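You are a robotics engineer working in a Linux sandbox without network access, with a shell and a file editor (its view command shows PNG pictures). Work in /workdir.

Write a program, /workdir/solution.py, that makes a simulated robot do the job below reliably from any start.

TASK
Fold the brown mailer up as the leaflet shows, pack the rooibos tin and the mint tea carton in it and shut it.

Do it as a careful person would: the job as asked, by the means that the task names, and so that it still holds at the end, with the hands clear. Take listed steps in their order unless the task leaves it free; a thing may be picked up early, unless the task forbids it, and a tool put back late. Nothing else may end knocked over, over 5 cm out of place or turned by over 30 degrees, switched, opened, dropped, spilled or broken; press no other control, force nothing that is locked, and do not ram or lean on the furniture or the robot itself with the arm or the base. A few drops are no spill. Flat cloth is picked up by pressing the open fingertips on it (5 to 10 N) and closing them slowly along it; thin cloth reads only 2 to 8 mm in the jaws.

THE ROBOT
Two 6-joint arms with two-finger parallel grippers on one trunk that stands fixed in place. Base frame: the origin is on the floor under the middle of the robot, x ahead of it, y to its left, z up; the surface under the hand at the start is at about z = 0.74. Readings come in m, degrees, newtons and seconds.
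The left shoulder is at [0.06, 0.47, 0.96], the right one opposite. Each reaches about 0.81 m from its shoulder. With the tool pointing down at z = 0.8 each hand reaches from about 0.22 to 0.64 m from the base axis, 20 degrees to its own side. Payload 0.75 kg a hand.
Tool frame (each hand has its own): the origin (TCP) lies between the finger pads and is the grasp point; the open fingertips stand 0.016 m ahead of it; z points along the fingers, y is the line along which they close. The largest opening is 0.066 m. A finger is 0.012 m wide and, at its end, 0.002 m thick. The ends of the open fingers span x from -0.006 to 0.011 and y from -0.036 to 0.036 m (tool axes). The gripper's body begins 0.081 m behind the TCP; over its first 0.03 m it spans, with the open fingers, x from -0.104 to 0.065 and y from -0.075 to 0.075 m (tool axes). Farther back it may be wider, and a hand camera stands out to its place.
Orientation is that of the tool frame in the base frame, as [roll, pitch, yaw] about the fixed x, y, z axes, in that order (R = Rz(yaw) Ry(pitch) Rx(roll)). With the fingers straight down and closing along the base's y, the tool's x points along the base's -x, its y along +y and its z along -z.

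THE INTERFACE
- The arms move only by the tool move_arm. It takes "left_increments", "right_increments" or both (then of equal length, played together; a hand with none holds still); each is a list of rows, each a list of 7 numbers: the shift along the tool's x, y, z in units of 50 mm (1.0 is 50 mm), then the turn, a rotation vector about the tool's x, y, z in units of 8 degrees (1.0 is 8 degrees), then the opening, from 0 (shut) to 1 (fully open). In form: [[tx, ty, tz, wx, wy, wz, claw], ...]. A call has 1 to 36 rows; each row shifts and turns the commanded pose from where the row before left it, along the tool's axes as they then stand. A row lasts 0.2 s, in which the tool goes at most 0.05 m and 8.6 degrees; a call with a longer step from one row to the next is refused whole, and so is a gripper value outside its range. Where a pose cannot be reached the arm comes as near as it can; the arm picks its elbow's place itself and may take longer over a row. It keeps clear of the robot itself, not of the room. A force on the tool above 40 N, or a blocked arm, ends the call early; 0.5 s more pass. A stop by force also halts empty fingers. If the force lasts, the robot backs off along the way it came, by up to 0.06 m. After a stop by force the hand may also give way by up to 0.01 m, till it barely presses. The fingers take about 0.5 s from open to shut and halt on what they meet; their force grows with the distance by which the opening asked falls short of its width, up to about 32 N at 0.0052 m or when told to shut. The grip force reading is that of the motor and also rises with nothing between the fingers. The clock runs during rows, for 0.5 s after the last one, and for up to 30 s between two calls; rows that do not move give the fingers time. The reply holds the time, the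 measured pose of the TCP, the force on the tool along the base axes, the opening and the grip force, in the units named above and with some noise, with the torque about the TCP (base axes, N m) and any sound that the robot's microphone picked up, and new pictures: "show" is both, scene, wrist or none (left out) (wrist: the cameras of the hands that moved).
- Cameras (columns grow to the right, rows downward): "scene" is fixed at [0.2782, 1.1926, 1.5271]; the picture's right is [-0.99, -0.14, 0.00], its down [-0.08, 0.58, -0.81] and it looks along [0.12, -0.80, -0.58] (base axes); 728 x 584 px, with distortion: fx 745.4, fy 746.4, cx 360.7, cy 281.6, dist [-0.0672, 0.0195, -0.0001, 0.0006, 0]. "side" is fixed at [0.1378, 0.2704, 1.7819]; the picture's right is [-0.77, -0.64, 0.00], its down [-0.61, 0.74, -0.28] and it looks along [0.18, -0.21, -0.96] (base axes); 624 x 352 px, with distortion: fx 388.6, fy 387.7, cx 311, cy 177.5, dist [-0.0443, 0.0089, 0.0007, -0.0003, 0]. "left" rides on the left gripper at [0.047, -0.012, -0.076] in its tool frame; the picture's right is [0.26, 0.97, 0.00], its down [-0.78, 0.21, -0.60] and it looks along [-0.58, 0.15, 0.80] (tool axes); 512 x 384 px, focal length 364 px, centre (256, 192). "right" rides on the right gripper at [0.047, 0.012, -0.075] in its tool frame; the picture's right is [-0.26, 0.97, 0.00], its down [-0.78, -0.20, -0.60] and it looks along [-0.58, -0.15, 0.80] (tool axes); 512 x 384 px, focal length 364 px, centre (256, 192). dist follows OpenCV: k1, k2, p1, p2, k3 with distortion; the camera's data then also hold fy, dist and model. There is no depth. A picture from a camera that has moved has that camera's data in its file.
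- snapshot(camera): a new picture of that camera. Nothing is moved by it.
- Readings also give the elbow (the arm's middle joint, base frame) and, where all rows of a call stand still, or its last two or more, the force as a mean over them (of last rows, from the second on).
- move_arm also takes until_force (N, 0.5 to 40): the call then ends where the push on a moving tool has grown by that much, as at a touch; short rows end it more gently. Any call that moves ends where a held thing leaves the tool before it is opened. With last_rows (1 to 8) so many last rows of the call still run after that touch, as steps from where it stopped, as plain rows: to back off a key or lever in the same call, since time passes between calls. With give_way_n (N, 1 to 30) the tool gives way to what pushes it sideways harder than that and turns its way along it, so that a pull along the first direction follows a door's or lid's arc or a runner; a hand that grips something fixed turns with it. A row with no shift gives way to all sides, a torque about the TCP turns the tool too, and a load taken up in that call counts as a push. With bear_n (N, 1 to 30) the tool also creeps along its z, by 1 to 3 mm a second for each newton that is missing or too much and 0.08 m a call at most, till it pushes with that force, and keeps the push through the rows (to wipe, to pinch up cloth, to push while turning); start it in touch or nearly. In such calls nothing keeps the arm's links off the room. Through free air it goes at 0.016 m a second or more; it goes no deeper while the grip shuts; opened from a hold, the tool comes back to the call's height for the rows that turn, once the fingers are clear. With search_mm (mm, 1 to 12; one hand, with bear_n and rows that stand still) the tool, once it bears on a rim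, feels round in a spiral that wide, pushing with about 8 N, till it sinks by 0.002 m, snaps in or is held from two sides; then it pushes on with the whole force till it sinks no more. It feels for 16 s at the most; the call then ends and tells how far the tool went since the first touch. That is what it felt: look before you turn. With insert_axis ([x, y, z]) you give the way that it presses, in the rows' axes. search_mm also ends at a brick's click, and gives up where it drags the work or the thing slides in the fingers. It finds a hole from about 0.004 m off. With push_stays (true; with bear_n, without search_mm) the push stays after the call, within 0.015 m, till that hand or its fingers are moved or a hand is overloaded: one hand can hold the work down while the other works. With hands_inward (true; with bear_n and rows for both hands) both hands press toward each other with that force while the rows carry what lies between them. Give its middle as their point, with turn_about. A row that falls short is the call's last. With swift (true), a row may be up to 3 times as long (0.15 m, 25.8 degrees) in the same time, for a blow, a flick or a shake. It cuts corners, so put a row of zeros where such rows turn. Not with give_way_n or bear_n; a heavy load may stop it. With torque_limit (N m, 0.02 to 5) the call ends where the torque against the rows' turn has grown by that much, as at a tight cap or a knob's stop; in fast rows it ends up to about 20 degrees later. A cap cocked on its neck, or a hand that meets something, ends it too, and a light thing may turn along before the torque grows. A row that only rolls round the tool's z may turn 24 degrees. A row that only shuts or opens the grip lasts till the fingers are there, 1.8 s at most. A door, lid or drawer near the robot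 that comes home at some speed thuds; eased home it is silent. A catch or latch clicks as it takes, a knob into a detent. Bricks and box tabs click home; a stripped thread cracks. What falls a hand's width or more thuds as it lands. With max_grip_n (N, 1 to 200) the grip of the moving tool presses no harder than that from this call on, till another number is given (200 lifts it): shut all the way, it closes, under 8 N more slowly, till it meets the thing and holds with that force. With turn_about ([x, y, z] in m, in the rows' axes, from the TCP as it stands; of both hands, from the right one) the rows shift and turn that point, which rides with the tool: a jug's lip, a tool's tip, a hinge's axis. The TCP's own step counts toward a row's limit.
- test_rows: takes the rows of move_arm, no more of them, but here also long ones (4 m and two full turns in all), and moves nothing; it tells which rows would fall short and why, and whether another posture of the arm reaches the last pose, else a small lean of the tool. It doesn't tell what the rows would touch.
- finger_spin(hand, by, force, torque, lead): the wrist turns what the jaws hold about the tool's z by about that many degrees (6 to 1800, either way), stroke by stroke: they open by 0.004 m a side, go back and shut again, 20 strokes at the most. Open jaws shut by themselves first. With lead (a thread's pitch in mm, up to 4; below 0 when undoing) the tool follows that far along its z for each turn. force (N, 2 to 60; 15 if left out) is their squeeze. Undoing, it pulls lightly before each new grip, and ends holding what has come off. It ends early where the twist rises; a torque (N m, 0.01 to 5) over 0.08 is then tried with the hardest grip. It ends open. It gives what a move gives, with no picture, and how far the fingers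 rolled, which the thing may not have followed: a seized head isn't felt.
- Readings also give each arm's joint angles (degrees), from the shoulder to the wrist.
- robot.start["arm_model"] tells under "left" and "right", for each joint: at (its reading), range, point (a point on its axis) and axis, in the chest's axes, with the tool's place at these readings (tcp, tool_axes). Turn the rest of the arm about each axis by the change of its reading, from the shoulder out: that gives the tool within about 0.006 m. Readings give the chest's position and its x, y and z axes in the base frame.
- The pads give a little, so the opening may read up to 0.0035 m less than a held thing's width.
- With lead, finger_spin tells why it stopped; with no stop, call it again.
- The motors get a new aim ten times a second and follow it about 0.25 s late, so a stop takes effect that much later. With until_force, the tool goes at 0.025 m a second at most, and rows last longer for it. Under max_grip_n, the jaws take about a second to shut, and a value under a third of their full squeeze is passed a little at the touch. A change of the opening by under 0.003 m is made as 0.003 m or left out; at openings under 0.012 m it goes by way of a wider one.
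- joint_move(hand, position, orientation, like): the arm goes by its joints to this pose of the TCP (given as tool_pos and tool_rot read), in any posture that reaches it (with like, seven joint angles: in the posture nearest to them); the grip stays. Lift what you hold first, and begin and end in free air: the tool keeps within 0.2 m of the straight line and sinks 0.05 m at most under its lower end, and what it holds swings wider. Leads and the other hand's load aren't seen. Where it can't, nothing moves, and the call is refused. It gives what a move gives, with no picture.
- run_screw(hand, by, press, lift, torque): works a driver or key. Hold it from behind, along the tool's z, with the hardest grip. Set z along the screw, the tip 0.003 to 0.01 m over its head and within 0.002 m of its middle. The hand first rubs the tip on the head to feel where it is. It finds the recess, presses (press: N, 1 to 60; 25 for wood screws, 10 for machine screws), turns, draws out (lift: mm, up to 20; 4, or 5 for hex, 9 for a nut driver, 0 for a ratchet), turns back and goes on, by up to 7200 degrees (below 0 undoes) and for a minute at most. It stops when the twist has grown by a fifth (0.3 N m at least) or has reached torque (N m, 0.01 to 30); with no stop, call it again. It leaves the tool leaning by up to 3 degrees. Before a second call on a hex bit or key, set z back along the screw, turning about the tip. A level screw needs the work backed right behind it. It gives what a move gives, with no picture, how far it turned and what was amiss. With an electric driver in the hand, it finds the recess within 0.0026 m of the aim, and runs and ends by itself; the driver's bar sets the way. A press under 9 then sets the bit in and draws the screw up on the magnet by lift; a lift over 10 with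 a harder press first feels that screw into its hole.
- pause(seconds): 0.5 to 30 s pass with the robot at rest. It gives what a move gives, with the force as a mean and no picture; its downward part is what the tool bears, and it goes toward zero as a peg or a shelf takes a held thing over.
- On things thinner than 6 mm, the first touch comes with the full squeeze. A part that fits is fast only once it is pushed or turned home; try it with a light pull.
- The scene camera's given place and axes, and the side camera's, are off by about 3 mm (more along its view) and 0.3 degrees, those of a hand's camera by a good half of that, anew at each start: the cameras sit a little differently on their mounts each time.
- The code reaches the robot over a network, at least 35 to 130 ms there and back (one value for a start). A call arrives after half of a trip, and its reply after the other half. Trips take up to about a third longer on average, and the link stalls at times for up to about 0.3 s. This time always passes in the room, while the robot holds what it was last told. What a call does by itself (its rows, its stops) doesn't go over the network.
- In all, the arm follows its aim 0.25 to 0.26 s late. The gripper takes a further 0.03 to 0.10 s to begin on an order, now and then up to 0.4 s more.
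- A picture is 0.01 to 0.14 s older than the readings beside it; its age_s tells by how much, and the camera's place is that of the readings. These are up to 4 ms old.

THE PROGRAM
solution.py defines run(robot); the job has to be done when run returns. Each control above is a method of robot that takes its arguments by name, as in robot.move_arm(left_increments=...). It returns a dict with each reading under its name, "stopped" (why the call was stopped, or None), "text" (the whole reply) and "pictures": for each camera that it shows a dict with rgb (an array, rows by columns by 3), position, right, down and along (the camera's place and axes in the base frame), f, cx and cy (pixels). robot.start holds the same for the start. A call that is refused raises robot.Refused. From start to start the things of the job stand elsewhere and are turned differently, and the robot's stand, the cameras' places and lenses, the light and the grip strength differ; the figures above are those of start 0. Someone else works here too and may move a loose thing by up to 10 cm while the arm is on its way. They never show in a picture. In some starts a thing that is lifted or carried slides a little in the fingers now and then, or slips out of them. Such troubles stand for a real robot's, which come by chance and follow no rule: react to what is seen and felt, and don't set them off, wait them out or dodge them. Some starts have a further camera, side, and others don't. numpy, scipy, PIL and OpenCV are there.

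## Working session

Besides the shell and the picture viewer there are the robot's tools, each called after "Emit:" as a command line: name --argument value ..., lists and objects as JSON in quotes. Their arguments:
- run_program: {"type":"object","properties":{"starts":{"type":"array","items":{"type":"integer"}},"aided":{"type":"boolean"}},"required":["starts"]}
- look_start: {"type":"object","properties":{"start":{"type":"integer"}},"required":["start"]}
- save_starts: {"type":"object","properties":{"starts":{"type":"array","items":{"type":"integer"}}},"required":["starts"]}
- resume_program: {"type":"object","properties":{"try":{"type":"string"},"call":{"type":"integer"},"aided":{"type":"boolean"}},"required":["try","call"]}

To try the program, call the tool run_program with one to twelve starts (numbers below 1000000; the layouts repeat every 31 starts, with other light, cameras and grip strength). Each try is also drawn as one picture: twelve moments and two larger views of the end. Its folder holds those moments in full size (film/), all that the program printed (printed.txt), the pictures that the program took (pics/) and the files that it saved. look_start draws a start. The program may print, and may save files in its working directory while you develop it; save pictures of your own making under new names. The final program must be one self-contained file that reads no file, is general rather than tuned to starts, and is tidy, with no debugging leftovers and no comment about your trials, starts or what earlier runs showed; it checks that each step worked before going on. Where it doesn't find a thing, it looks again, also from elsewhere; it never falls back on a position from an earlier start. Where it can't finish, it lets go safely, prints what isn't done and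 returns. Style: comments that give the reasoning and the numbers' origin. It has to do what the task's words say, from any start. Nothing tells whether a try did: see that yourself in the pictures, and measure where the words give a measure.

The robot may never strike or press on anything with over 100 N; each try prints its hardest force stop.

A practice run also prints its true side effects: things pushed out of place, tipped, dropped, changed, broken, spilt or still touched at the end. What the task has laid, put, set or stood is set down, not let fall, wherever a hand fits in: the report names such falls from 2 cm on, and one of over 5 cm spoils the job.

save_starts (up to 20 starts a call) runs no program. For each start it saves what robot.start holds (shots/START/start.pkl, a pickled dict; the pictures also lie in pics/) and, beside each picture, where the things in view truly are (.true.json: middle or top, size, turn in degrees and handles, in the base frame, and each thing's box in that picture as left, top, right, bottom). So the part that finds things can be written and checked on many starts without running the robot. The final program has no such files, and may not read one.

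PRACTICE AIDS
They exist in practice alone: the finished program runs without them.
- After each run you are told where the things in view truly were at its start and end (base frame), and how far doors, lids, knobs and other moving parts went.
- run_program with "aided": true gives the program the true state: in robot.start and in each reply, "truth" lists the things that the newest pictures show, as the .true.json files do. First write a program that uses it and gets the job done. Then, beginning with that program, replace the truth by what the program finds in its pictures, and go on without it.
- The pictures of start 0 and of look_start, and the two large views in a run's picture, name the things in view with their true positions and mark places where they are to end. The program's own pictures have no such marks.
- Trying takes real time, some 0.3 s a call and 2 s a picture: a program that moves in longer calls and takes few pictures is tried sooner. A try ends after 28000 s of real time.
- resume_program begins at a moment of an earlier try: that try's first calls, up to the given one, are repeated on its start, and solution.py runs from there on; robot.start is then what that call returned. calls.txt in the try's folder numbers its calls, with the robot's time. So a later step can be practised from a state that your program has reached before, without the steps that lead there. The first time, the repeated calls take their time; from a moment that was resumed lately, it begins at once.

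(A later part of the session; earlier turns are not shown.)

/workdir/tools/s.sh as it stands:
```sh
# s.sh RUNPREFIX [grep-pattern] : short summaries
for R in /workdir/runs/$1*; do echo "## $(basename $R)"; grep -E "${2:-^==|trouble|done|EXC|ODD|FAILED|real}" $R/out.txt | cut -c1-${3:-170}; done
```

```bash
cd /workdir; sh tools/s.sh 087 "trouble|done|EXC|FAILED" 150; python3 tools/rolls.py 087 | cut -c1-230
```

```text
## 087_start11
trouble: the jaws do not fit round the mint tea carton
trouble: the jaws do not fit round the mint tea carton
trouble: the jaws do not fit round the mint tea carton
trouble: the jaws do not fit round the mint tea carton
not done, with all that follows it: pack the mint tea carton (it has not held after five tries)
## 087_start13
trouble: the jaws do not fit round the mint tea carton
trouble: the jaws do not fit round the mint tea carton
trouble: the jaws do not fit round the mint tea carton
trouble: the jaws do not fit round the mint tea carton
not done, with all that follows it: pack the mint tea carton (it has not held after five tries)
## 087_start14
  look FAILED le+ri+sc mis 0.90 1s box(310 0 0) err(-18 112 30)
  look FAILED le+ri+sc mis 0.90 2s box(310 0 0) err(-18 112 30)
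  look FAILED le+ri+sc mis 0.90 3s box(310 0 0) err(-18 112 30) front=-0/2 back=-0/-4 lid=-0/-1 tuck=0/-0 Lfear=-0/0 Lbear=0 Lwing=-0 Louter=-0 Ltop=-
  look FAILED le+ri+sc mis 0.90 4s box(310 0 0) err(-18 112 30) front=-0/2 back=-0/-4 lid=-0/-1 tuck=0/-0 Lfear=-0/0 Lbear=0 Lwing=-0 Louter=-0 Ltop=-
trouble: the mailer is not seen as expected
  look FAILED le+ri+sc mis 0.90 2s box(310 0 0) err(3 108 29) front=-0/58 back=86/11 Lbear=-15 Lwing=3 Rfear=0/51 Rbear=-15/11 Rwing=-0/-21 Router=0/6
  look FAILED le+ri+sc mis 0.90 3s box(310 0 0) err(3 108 29) front=-0/58 back=86/11 Lbear=-15 Lwing=3 Rfear=0/51 Rbear=-15/11 Rwing=-0/-21 Router=0/6
  look FAILED le+ri+sc mis 0.90 3s box(310 0 0) err(3 108 29) front=-0/58 back=86/11 lid=-0/-3 tuck=0/-0 Lfear=-0/0 Lbear=-15 Lwing=3 Louter=-0 Ltop=-
  look FAILED le+ri+sc mis 0.90 4s box(310 0 0) err(3 108 29) front=-0/58 back=86/11 lid=-0/-3 tuck=0/-0 Lfear=-0/0 Lbear=-15 Lwing=3 Louter=-0 Ltop=-
trouble: the mailer is not seen as expected
  look FAILED le+ri+sc mis 0.90 1s box(310 0 0) err(4 105 28) front=-0/60 back=86/7 Lbear=-15 Lwing=3 Rfear=0/51 Rbear=-15/10 Rwing=-0/-20 Router=0/6
  look FAILED le+ri+sc mis 0.90 3s box(310 0 0) err(4 105 28) front=-0/60 back=86/7 Lbear=-15 Lwing=3 Rfear=0/51 Rbear=-15/10 Rwing=-0/-20 Router=0/6
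  look FAILED le+ri+sc mis 0.90 2s box(310 0 0) err(4 105 28) front=-0/60 back=86/7 lid=-0/-3 tuck=0/-0 Lfear=-0 Lbear=-15 Lwing=3 Louter=-0 Ltop=-0/0
  look FAILED le+ri+sc mis 0.90 4s box(310 0 0) err(4 105 28) front=-0/60 back=86/7 lid=-0/-3 tuck=0/-0 Lfear=-0 Lbear=-15 Lwing=3 Louter=-0 Ltop=-0/0
trouble: the mailer is not seen as expected
  look FAILED le+ri+sc mis 0.90 2s box(310 0 0) err(2 105 28) front=-0/61 back=86/4 Lbear=-15 Lwing=3 Rfear=0/48 Rbear=-15/8 Rwing=-0/-20
  look FAILED le+ri+sc mis 0.90 3s box(310 0 0) err(2 105 28) front=-0/61 back=86/4 Lbear=-15 Lwing=3 Rfear=0/48 Rbear=-15/8 Rwing=-0/-20
  look FAILED le+ri+sc mis 0.90 3s box(310 0 0) err(2 105 28) front=-0/61 back=86/4 lid=-0/-2 tuck=0/-0 Lfear=-0 Lbear=-15 Lwing=3 Louter=-0 Ltop=-0/0
  look FAILED le+ri+sc mis 0.90 4s box(310 0 0) err(2 105 28) front=-0/61 back=86/4 lid=-0/-2 tuck=0/-0 Lfear=-0 Lbear=-15 Lwing=3 Louter=-0 Ltop=-0/0
trouble: the mailer is not seen as expected
not done, with all that follows it: raise the back wall (the hands do not get clear, or the mailer is not seen)
## 087_start15
trouble: stopped in row 5 (right hand): the force on the tool passed its limit at 40 N (the readings are from after the stop); the commanded pose is n
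trouble: the jaws do not fit round the mint tea carton
trouble: the jaws do not fit round the mint tea carton
trouble: the jaws do not fit round the mint tea carton
trouble: the jaws do not fit round the mint tea carton
not done, with all that follows it: pack the mint tea carton (it has not held after five tries)
## 087_start16
trouble: stopped in row 6 (right hand): the force on the tool passed its limit at 40 N (the readings are from after the stop); the commanded pose is n
trouble: the jaws do not fit round the mint tea carton
trouble: the jaws do not fit round the mint tea carton
trouble: the jaws do not fit round the mint tea carton
trouble: the jaws do not fit round the mint tea carton
not done, with all that follows it: pack the mint tea carton (it has not held after five tries)
## 087_start17
trouble: the jaws do not fit round the mint tea carton
trouble: the jaws do not fit round the mint tea carton
trouble: the jaws do not fit round the mint tea carton
trouble: the jaws do not fit round the mint tea carton
not done, with all that follows it: pack the mint tea carton (it has not held after five tries)
## 087_start19
not done, with all that follows it: shut the lid (it has not held after five tries)
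## 087_start20
trouble: the jaws do not fit round the mint tea carton
trouble: the jaws do not fit round the mint tea carton
trouble: the jaws do not fit round the mint tea carton
trouble: the jaws do not fit round the mint tea carton
not done, with all that follows it: pack the mint tea carton (it has not held after five tries)
## 087_start22
trouble: the jaws do not fit round the mint tea carton
trouble: the jaws do not fit round the mint tea carton
trouble: the jaws do not fit round the mint tea carton
trouble: the jaws do not fit round the mint tea carton
not done, with all that follows it: pack the mint tea carton (it has not held after five tries)
## 087_start24
trouble: the right hand has not got hold of the mint tea carton (opening 31.2 mm)
not done, with all that follows it: shut the lid (it has not held after five tries)
## 087_start25
trouble: the outer wall has not stayed up
trouble: the jaws do not fit round the mint tea carton
trouble: the jaws do not fit round the mint tea carton
trouble: the jaws do not fit round the mint tea carton
trouble: the jaws do not fit round the mint tea carton
not done, with all that follows it: pack the mint tea carton (it has not held after five tries)
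## 087_start27
trouble: the left hand has not got hold of the rooibos tin (opening 29.4 mm)
trouble: stopped in row 8 (left hand): the held thing left the tool; the commanded pose is now the measured one
trouble: the wing has not come up
trouble: the tabs have not clicked
trouble: the jaws do not fit round the mint tea carton
trouble: the jaws do not fit round the mint tea carton
trouble: the jaws do not fit round the mint tea carton
trouble: the jaws do not fit round the mint tea carton
not done, with all that follows it: pack the mint tea carton (it has not held after five tries)
087/11 r #203: ridge 76/16; z71 w48 77/17, z53 w31 89/46, z51 w17 95/67, z52 w13 79/90, z53 w11 72/102, z52 w8 72/109, z52 w9 76/105, z52 w10 78/102, z51 w11 78/102 CLICK CLICK,
087/11 l #242: ridge 77/23; z71 w52 76/26, z52 w18 99/60, z53 w17 99/64, z54 w14 84/82, z54 w12 76/95, z55 w12 76/98, z54 w12 72/101, z53 w10 69/111, z53 w11 75/106, z52 w12 80/100 CLICK CLICK,
087/13 r #176: ridge 73/27; z68 w51 70/33, z48 w18 97/64, z49 w14 80/89, z50 w10 70/106, z50 w8 70/109, z49 w9 74/106, z49 w10 78/102, z49 w11 81/100 CLICK CLICK, z49 w16 87/93,
087/13 l #214: ridge 71/28; z71 w52 71/30, z49 w18 99/61, z51 w15 86/80, z51 w12 76/95, z51 w11 71/104, z51 w8 71/110, z51 w9 73/107, z51 w10 77/104, z50 w11 81/100 CLICK CLICK, z51 w14 92/89,
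087/15 r #183: ridge 65/30; z71 w51 69/29, z50 w17 98/62, z51 w14 85/81, z52 w13 77/93, z52 w11 72/102, z51 w8 67/113, z51 w9 72/109, z51 w10 75/105, z50 w10 80/101 CLICK CLICK, z51 w14 85/96,
087/15 l #222: ridge 82/24; z68 w51 73/30, z48 w18 98/63, z49 w15 83/84, z49 w12 73/100, z50 w11 73/103, z49 w8 73/109, z49 w9 73/106, z48 w10 78/102, z48 w11 80/102 CLICK CLICK, z48 w15 85/95,
087/16 r #161: TROUBLE stopped in row 6 (rig
087/16 r #182: ridge 72/25; z69 w51 75/32, z47 w33 81/66, z47 w16 84/82, z49 w10 70/108, z48 w8 76/104, z48 w9 79/101, z48 w10 79/101 CLICK CLICK, z48 w14 87/93,
087/16 l #209: ridge 70/25; z68 w48 74/31, z50 w18 99/61, z51 w15 85/81, z52 w12 74/98, z52 w12 71/102, z51 w11 71/108, z51 w12 78/102, z51 w13 83/97 CLICK CLICK, z53 w17 86/95,
087/17 r #172: ridge 64/30; z71 w52 71/28, z52 w17 98/62, z52 w16 92/72, z53 w13 80/89, z54 w12 73/100, z53 w12 70/103, z52 w11 75/105, z52 w12 80/101 CLICK CLICK,
087/17 l #212: ridge 69/27; z66 w49 74/29, z48 w31 99/42, z48 w18 99/62, z49 w16 88/76, z50 w13 79/90, z51 w12 72/101, z50 w12 70/104, z49 w10 78/104, z48 w11 80/100 CLICK CLICK,
087/19 r #161: ridge 86/14; z68 w50 82/22, z48 w35 82/61, z48 w17 90/74, z51 w9 70/109, z50 w8 75/105, z50 w9 78/102, z50 w10 78/102 CLICK CLICK, z49 w13 81/99,
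087/19 l #198: ridge 74/20; z71 w50 74/23, z50 w17 98/62, z51 w17 95/67, z52 w14 81/87, z52 w12 72/101, z51 w8 72/108, z51 w9 76/105, z51 w10 79/101, z50 w10 79/101 CLICK CLICK, z51 w14 82/99,
087/20 r #169: ridge 61/33; z69 w49 68/31, z52 w33 91/45, z49 w17 96/66, z50 w14 82/86, z51 w11 71/104, z51 w9 71/108, z50 w10 76/104, z49 w11 80/100 CLICK CLICK,
087/20 l #208: ridge 70/28; z71 w52 73/28, z50 w18 98/62, z53 w10 71/104, z52 w9 76/104, z52 w9 78/100 CLICK CLICK, z51 w11 81/100,
087/22 r #161: ridge 81/19; z70 w50 74/27, z48 w18 95/67, z51 w9 70/108, z51 w8 77/103, z50 w9 80/100 CLICK CLICK,
087/22 l #196: ridge 89/21; z69 w52 73/27, z50 w18 99/62, z52 w11 72/102, z51 w8 76/105, z51 w9 79/101, z51 w10 79/101 CLICK CLICK, z50 w13 82/99,
087/24 r #165: ridge 80/21; z69 w51 74/29, z48 w8 71/110, z48 w8 75/105, z48 w9 78/102, z48 w10 80/100 CLICK CLICK,
087/24 l #201: ridge 70/24; z67 w49 76/29, z50 w18 99/61, z51 w16 89/76, z52 w13 77/93, z52 w11 71/104, z51 w8 71/108, z51 w9 75/105, z51 w10 79/102, z50 w10 81/99 CLICK CLICK, z51 w14 87/93,
087/25 r #159: TROUBLE the outer wall has no
087/25 r #188: ridge 85/21; z74 w52 65/25, z55 w31 93/42, z50 w17 96/66, z52 w12 74/98, z52 w11 74/101, z51 w8 67/113, z51 w9 71/109, z51 w9 74/106, z50 w10 79/101, z50 w12 79/101 CLICK CLICK, z52 w16 82/98,
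087/25 l #212: ridge 79/23; z70 w52 72/28, z49 w18 98/63, z51 w12 75/97, z51 w12 71/102, z50 w10 76/104, z50 w10 80/100 CLICK CLICK, z49 w15 84/97,
087/27 r #223: ridge 83/25; z67 w52 73/33, z46 w18 91/72, z48 w8 71/109, z48 w8 76/104, z47 w9 79/101, z47 w10 79/101 CLICK CLICK,
087/27 l #269: ridge 77/18; z68 w50 78/24, z47 w19 98/62, z47 w19 98/64, z47 w18 95/68, z48 w16 87/78, z48 w16 87/81, z93 w65 57/45, TROUBLE the tabs have not cli
087/27 l #298: z55 w46 68/52, z45 w17 86/80, z45 w15 79/90, z46 w13 75/97, z46 w12 72/102, z45 w12 72/104, z43 w9 77/104, z43 w10 80/101 CLICK CLICK,
```

```bash
cd /workdir && wc -l src/*.py && cat src/7_pack.py
```

```text
   137 src/1_geometry.py
   115 src/2_arm.py
   134 src/3_card.py
   421 src/4_sight.py
   302 src/5_motion.py
   477 src/6_fold.py
   356 src/7_pack.py
    99 src/8_job.py
  2041 total


# ---------------------------------------------------------------------------------------------------
# Moving the tin and the carton
# ---------------------------------------------------------------------------------------------------

# The jaws across a thing's width, their ends 5 mm over its underside. The lean keeps the camera off the lid.
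GRASP = at([0, 0, 0.005], tilt(0, 12, 180), TIP)
# From here the hand's camera has the whole thing in view.
INSPECT = shifted(GRASP, x=0.03, z=0.09)
HALF_TURN = pose([0, 0, 0], turn(Z, 180))
# Each thing goes on its own side of the tray, with room for a finger between them.
PACKED = pose([0.002, 0.032, THICK])
# The way down into the tray and out again, under the lid's lean and over the walls, and a view into it.
INTO_TRAY = [at([x, y, z], tilt(0, lean, 180), TIP) for x, y, z, lean in
             ((-0.03, 0.14, 0.12, 28), (-0.025, 0, 0.085, 28), (-0.015, 0, 0.045, 19))]
LOOK_IN = at([-0.02, 0.01, 0.12], tilt(0, 28, 180), TIP)
# Where a hand goes to look for a thing that no camera has seen (base frame).
LOOKOUTS = [pose([x, y, TABLE + 0.17], tilt(0, 0, yaw)) for x, y, yaw in
            ((0.3, 0.3, 0), (0.42, 0.3, 160), (0.33, 0.42, 0), (0.42, 0.42, 140), (0.36, 0.3, 90), (0.36, 0.3, -90))]
# The parts of the table that the mailer or a low part of a hand passes over: x from, x to, greatest |y|.
WORK_AREA = [(0.17, 0.61, 0.17), (0.22, 0.555, 0.255), (0.32, 0.49, 0.29), (0.32, 0.41, 0.37)]


class Thing:
    """The tin or the carton, the hand that moves it, and where it was last seen (base frame)."""

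    def __init__(self, name, bot):
        self.name, self.bot, self.width = name, bot, GOODS[name][1]
        self.pose = self.hand = None
        self.in_tray = self.packed = False

    def sight(self, views, floor=TABLE):
        """The best fit in these views, or None. A hand's camera is nearer and counts for more."""
        fits = [(overlap + 0.2 * (view.name in SIDES), T) for view in views
                for overlap, T in [self.bot.world.find_goods(view, self.name, floor)] if overlap > 0.45]
        return max(fits, key=lambda fit: fit[0])[1] if fits else None

    def follow(self, views):
        """Note it if the fixed camera has a clear view of the thing somewhere else."""
        overlap, T = (0, None) if self.in_tray or self.pose is None else self.bot.world.find_goods(views[-1], self.name)
        if overlap > 0.7 and gap(T, self.pose)[0] > 0.02:
            self.pose = T

    def seek(self):
        bot = self.bot
        for T in [None] + LOOKOUTS:
            for hand in bot.hands if T is not None else ():
                with suppress(Trouble):
                    hand.plan().swing(hand.from_base(sided(hand.side, T)), OPEN).stay(2).run()
            self.pose = self.sight(bot.snap([*bot.fixed_cameras, *SIDES]))
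            if self.pose is not None:
                return
        raise Unfinished(f'the {self.name} is nowhere to be seen')

    def handle(self, T):
        """The thing's pose as its hand sees it, turned end for end if that is the easier way to take it."""
        hand, ways = self.hand, []
        for way in (hand.from_base(T), hand.from_base(T) @ HALF_TURN):
            try:
                plan = hand.plan().swing(way @ INSPECT, OPEN).line(way @ GRASP)
            except Trouble:
                continue
            room = min(self.room_to_plate(way), self.bot.room_to_card(hand, plan.q, OPEN, standing=True), 0.03)
            clear = self.bot.world.clear[cells(apply(hand.to_base(way @ GRASP), hand_points(hand.side, OPEN)))].mean()
            ways.append((room + 0.03 * clear + 1e-4 * hand.chain.room(plan.q), way))
        if not ways:
            raise Trouble(f'the {self.name} is out of reach')
        return max(ways, key=lambda way: way[0])[1]

    def room_to_plate(self, T):
        return distance_to_plate(apply(self.hand.to_base(T @ GRASP), hand_points(self.hand.side, OPEN)))

    def draw_out(self, R, shift):
        """Slide a thing that the jaws cannot get at, with a fingertip on it."""
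        hand = self.hand
        T = at(self.pose[:3, 3] + GOODS_HEIGHT * Z, R, TIP)
        plan = hand.plan().swing(hand.from_base(shifted(T, *shift[:2], 0.09)), 0).line(hand.from_base(shifted(T, z=0.07)))
        plan.press(hand.from_base(T), 6).line(hand.from_base(shifted(T, *shift)), step=0.008).relax().by(z=0.07).run()
        self.pose = shifted(self.pose, *shift)

    def locate(self):
        """Bring the hand over the thing and look, until the thing is where the hand expects it.

        Returns its pose as the hand sees it. Once the tray is folded, a thing that was lost may lie in it.
        """
        hand, bot = self.hand, self.bot
        nearest = lambda T: min((hand.from_base(self.pose) @ half for half in (np.eye(4), HALF_TURN)),
                                key=lambda way: gap(way, T)[1])
        for _ in range(6):
            if self.in_tray or (self.pose is None and bot.locked):
                look_in(hand.plan().swing(INTO_TRAY[0], OPEN))
                if self.in_tray:
                    return nearest(PACKED)
            if self.pose is None:
                self.seek()
            T = self.handle(self.pose)
            if bot.room_to_card(hand, hand.plan().swing(T @ GRASP).q, OPEN, standing=True) < 0.003:
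                self.draw_out(tilt(0, 12, 180), 0.06 * np.sign(self.pose[1, 3] - bot.world.mailer()[1, 3]) * Y)
                continue
            hand.plan().swing(shifted(T @ INSPECT, z=0.02), OPEN).line(T @ INSPECT).stay(2).run()
            self.pose = self.sight(bot.snap([hand.side]))
            if self.pose is not None and gap(nearest(T), T)[0] < 0.015 and gap(nearest(T), T)[1] < 20:
                if self.room_to_plate(nearest(T)) > 0.01:
                    return nearest(T)
                self.draw_out(tilt(180, 15, 0), 0.045 * X)
        raise Trouble(f'the {self.name} is not seen clearly')

    def take(self):
        """Grip the thing with 15 N, which does not dent the carton. Returns the pose that it was taken at."""
        hand, T = self.hand, self.locate() @ GRASP
        plan = hand.plan().line(INTO_TRAY[1], opening=self.width + 0.012) if self.in_tray else hand.plan()
        plan.line(shifted(T, z=0.035)).line(T, step=0.008).stay(1)
        if self.in_tray and min(self.bot.room_to_card(hand, q, w, standing=True) for q, w, _ in plan.steps) < -0.004:
            raise Trouble(f'the jaws do not fit round the {self.name}')
        plan.run()
        hand.plan().stay(7, 0).run(max_grip_n=15)
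        check_grip(hand, self.width - 0.005, self.width + 0.003, 'the ' + self.name)
        return T

    def carry(self, plan):
        self.pose = None
        plan.run(carrying=True)
        check_grip(self.hand, self.width - 0.005, self.width + 0.003, 'the ' + self.name)

    def set_down(self, T):
        hand = self.hand
        self.carry(hand.plan().line(shifted(T, z=0.012), step=0.012).line(T, push=-3 * Z, step=0.004))
        hand.plan().relax().stay(4, self.width + 0.007).run(max_grip_n=200)
        self.pose = hand.to_base(T @ inv(GRASP))
        hand.plan().line(shifted(T, z=0.03)).run()

    def move(self, route, goal):
        """Take the thing along the route to the goal. If that fails with it in the hand, it is put back."""
        hand, origin = self.hand, self.take()
        try:
            way = route(hand.plan(), origin)
            self.carry(way)
            self.set_down(goal)
        except Trouble:
            if hand.width > self.width - 0.005 and hand.opening == 0:
                plan = hand.plan().relax()
                if self.pose is None:
                    reached = np.argmin([np.linalg.norm(q - hand.reading) for q, _, _ in way.steps])
                    for step in way.steps[reached::-1]:
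                        plan.add(*step)
                plan.run()
                self.set_down(origin)
            raise


def footprint(T, margin):
    """The map's cells under a thing, and those within the margin of it."""
    local = apply(inv(T), np.dstack([MAP, np.full(MAP.shape[:2], TABLE)]))
    return (abs(local[..., :2]) < np.max(list(GOODS.values()), 0) / 2 + margin).all(2)


def needed_area(bot):
    """The work area, and the blank's way to it while it is flat."""
    area = np.zeros(MAP.shape[:2], np.uint8)
    for first, last, half_width in WORK_AREA:
        area[(MAP[..., 0] > first) & (MAP[..., 0] < last) & (abs(MAP[..., 1]) < half_width)] = 1
    if bot.world.angle('back') < 10:
        for t in np.linspace(0, 1, 20):
            paint_blank(area, between(bot.world.mailer(), FOR_BACK, t), 1.04)
    return area > 0


def in_the_way(thing):
    return thing.pose is None or (needed_area(thing.bot) & footprint(thing.pose, 0.003)).any()


def clear_table(bot):
    for thing in bot.things:
        if in_the_way(thing):
            park(thing)
            bot.watch()


def park(thing):
    """Put a thing that lies in the way on the nearest bare part of the table that is not needed."""
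    bot, hand = thing.bot, thing.hand
    thing.locate()
    if in_the_way(thing):
        free = (bot.world.bare | footprint(thing.pose, 0.025)) & ~needed_area(bot)
        free = cv2.erode(np.uint8(free), np.ones((21, 13), np.uint8)) > 0  # 105 x 65 mm
        for x, y in sorted(MAP[free][::3], key=lambda p: np.linalg.norm(p - thing.pose[:2, 3])):
            try:
                goal = thing.handle(on_table(x, y)) @ GRASP
            except Trouble:
                continue
            if thing.room_to_plate(goal @ inv(GRASP)) > 0.02:
                break
        else:
            raise Trouble(f'there is no room to put the {thing.name} aside')
        thing.move(lambda plan, T: plan.line(shifted(T, z=0.035)).swing(shifted(goal, z=0.035)), goal)
        hand.plan().line(goal @ inv(GRASP) @ INSPECT).run()


def look_in(plan):
    """End a plan with a look into the tray. Note what lies in it, and what of that lies in its place.

    A thing that is more than 11 mm or 15 degrees off would be in the way of a wing or of the tuck flap.
    """
    hand = plan.hand
    plan.line(LOOK_IN).stay(2).run()
    views = hand.bot.snap([hand.side])
    for thing in hand.bot.things:
        T = thing.sight(views, TABLE + THICK)
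        if T is not None and (abs(hand.from_base(T)[:2, 3]) < [WALL, OUTER]).all():
            distance, angle = gap(thing.hand.from_base(T), PACKED)
            thing.pose, thing.in_tray, thing.packed = T, True, distance < 0.011 and abs(angle - 90) > 75
        elif thing.in_tray:
            thing.pose, thing.in_tray, thing.packed = None, False, False
    hand.plan().line(INTO_TRAY[0]).run()


def pack(thing):
    hand, T = thing.hand, PACKED @ GRASP

    def route(plan, origin):
        plan.line(shifted(origin, z=0.01))
        if not thing.in_tray:
            plan.line(shifted(origin, z=0.035)).swing(shifted(T, -0.04, 0.23, 0.095))
            plan.line(shifted(T, -0.035, 0.1, 0.092), shifted(T, -0.012, 0, 0.092), shifted(T, -0.003, 0, 0.06))
        return plan

    square_tray(thing.bot)
    thing.move(route, T)
    thing.in_tray = True
    look_in(hand.plan().line(shifted(T, -0.012, 0, 0.09)))


# ---------------------------------------------------------------------------------------------------
# Closing
# ---------------------------------------------------------------------------------------------------

def hold_tray(hand):
    """Hold the tray down with a fingertip on each of the two things in it."""
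    hand.plan().swing(INTO_TRAY[0], OPEN).line(*INTO_TRAY[1:]).run()
    hold(hand, at([-0.014, 0, THICK + GOODS_HEIGHT], tilt(0, 12, 180), TIP), 16)


def leave_tray(hand):
    return hand.plan().relax().line(*INTO_TRAY[::-1]).retire()


def crease_tuck(hand):
    """Take the tuck flap by its faces, from the side, and turn it over to 110 degrees."""
    def grip(angle):
        M = panel('tuck', back=90, lid=lid_angle(hand.bot), tuck=angle)
        return at(apply(M, [TUCK + 0.032, 0.058, 0]), frame(-Y - 0.2 * M[:3, 0], x=M[:3, 0]), TIP)

    square_tray(hand.bot)
    first = hand.angle('tuck')
    hold_tray(hand.other)
    hand.plan().swing(backed(grip(first), 0.075), 0.05).line(grip(first), step=0.015).stay(4, 0).run()
    check_grip(hand, 0.0008, 0.006, 'the tuck flap')
    plan = hand.plan().line(*map(grip, np.linspace(first, 110, 15)[1:])).stay(12)
    plan.line(*map(grip, (100, 90, 80, 70, 62))).stay(3, 0.03).back(0.125).run()
    leave_tray(hand.other).run()


# The way of the finger that sweeps a wing in: out from the wing's crease and inside the lid (mm).
WING_SWEEP = [(75, -26), (43, -24), (44, 0), (42, 19), (33, 31), (18, 39), (2, 41), (-16, 38)]


def fold_wing(hand):
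    """Like an ear, at the height where the wing is widest."""
    def place(out, inside, opening=50):
        x = WALL - 0.048 * cs(lid_angle(hand.bot))[1] + (opening / 2 - inside) / 1e3
        return at([x, WING + out / 1e3, 0.113], tilt(-90, 78, -90), TIP)

    square_tray(hand.bot)
    way, (out, inside) = [place(*p) for p in WING_SWEEP], WING_SWEEP[-1]
    hold_tray(hand.other)
    plan = hand.plan().swing(shifted(way[0], y=0.015, z=0.01), 0.05).line(way[1], step=0.015).line(*way[2:], step=0.006)
    plan = pinch(plan, lambda inside, opening: place(out, inside, opening), inside)
    plan.line(place(10, 36, 60), shifted(place(75, 36, 60), z=0.01), step=0.015).run()
    leave_tray(hand.other).run()


def lean_lid(hand):
    """Crease the lid's hinge by pressing straight down on the tuck's crease; that needs no hold."""
    def place(angle, above=0.0):
        M = panel('tuck', back=90, lid=angle, tuck=hand.angle('tuck') + 4)
        return at(apply(M, [TUCK + 0.006, 0, -THICK / 2 - 0.002]) + above * Z, tilt(0, 16, 180), TIP)

    square_tray(hand.bot)
    first = lid_angle(hand.bot)
    plan = hand.plan().swing(shifted(place(first, 0.025), y=0.16), OPEN).line(place(first, 0.014))
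    plan.line(*map(place, np.linspace(first, 40, 8)), push=-3.5 * Z, step=0.008)
    plan.line(*map(place, np.linspace(40, 71, 7)), push=-3 * Z, step=0.008).stay(20)
    for angle, force in ((60, 2), (50, 1), (41, 0)):
        plan.line(place(angle), push=-force * Z, step=0.012)
    plan.line(place(38, 0.02), step=0.012).by(y=0.16, z=0.01).run()


# An open finger behind the back wall, which takes the push that curls the tuck under.
BACKSTOP = at([0.064, 0, 0.038], turn(X, -40) @ tilt(0, -15, 0), TIP)
# Angles of the lid and the tuck that bring the tuck's edge down just inside the front wall.
CLOSING = np.array([(42, 62), (43, 80), (45, 96), (49, 108), (54, 113), (61, 113), (68, 111)], float)


def corner_grip(lid, tuck):
    """The jaws astride the tuck's crease, a finger 30 mm down the tuck and one 20 mm down the lid: pose,
    opening, and the force that holds both creases (0.17 N m at 115 degrees, 0.24 N m at 70)."""
    on_lid, on_tuck = (panel(name, back=90, lid=lid, tuck=tuck) for name in ('lid', 'tuck'))
    p, q = apply(on_tuck, [TUCK + 0.03, 0, -THICK / 2]), apply(on_lid, [TUCK - 0.02, 0, -THICK / 2])
    curl, length = max(0.17 * (tuck - 60) / 55 / 0.03, 0), TUCK - LID
    lower = (np.clip(0.24 * (lid - 35) / 35, 0, 0.26) - curl * (0.03 + length * cs(tuck)[0])) / (length - 0.02)
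    R = frame(np.cross(Y, q - p), x=Y) @ turn(Y, -np.interp(lid + tuck, [104, 150], [15, 5]))
    return at((p + q) / 2 + 0.008 * Y, R, TIP), np.linalg.norm(p - q), curl * on_tuck[:3, 2] + lower * on_lid[:3, 2]


def lid_press(angle, lean):
    return at(apply(panel('lid', back=90, lid=angle), [TUCK - 0.02, 0, -THICK / 2]), tilt(0, lean, -90), pad(1, 0.05))


def curl_tuck(hand):
    """Curl the tuck under and steer it in behind the front wall."""
    bot, backer, way = hand.bot, hand.other, CLOSING.copy()
    way[0] = lid_angle(bot), hand.angle('tuck')
    T, opening, _ = corner_grip(*way[0])
    bot.run(hand.plan().swing(shifted(T, y=0.14, z=0.04), opening).line(shifted(T, z=0.04), shifted(T, z=0.012)),
            backer.plan().swing(shifted(BACKSTOP, 0.025, 0.12, 0.03), OPEN))
    bot.run(hand.plan().line(T, step=0.008),
            backer.plan().line(shifted(BACKSTOP, 0.012, 0.01), BACKSTOP, step=0.01))
    correction = np.zeros(3)
    for i in range(len(way) - 1):
        plan, backing = hand.plan(), backer.plan()
        for t in quarters(i, i + 1):
            T, opening, force = corner_grip(*blend(way, t))
            plan.line(shifted(T, *correction), opening=opening, push=0.7 * force)
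            backing.line(BACKSTOP, push=-np.clip(0.7 * force[0], 1, 4) * X)
        bot.run(plan.stay(1), backing)
        # The arm is soft and the creases' force is known only roughly, so what it lags by is added.
        correction = np.clip(correction + 0.7 * (apply(T, TIP) - apply(hand.now, TIP)) * [1, 0, 1], -0.02, 0.02)
    bot.run(hand.plan().line(lid_press(71, 35), lid_press(74, 20), opening=0.05, push=-3 * Z, step=0.006),
            backer.plan().relax())


def shut_lid(hand):
    """Press the lid home. It stays down by more than 70 degrees only if the tuck is in already."""
    bot, backer = hand.bot, hand.other
    curl = lid_angle(bot) < 70
    if curl:
        curl_tuck(hand)
    else:
        hand.plan().swing(shifted(lid_press(74, 20), z=0.05), 0.05).line(lid_press(74, 20)).run()
    plan = hand.plan()
    for angle, lean, force in ((78, 15, 4), (82, 10, 5), (86, 8, 6), (90, 8, 7), (92, 8, 10)):
        plan.line(lid_press(angle, lean), push=-force * Z, step=0.006)
    plan.stay(15).relax().by(z=0.05, step=0.01).run()
    if curl:
        backer.plan().line(shifted(BACKSTOP, 0.012, 0.01), shifted(BACKSTOP, 0.025, 0.12, 0.03)).run()
```

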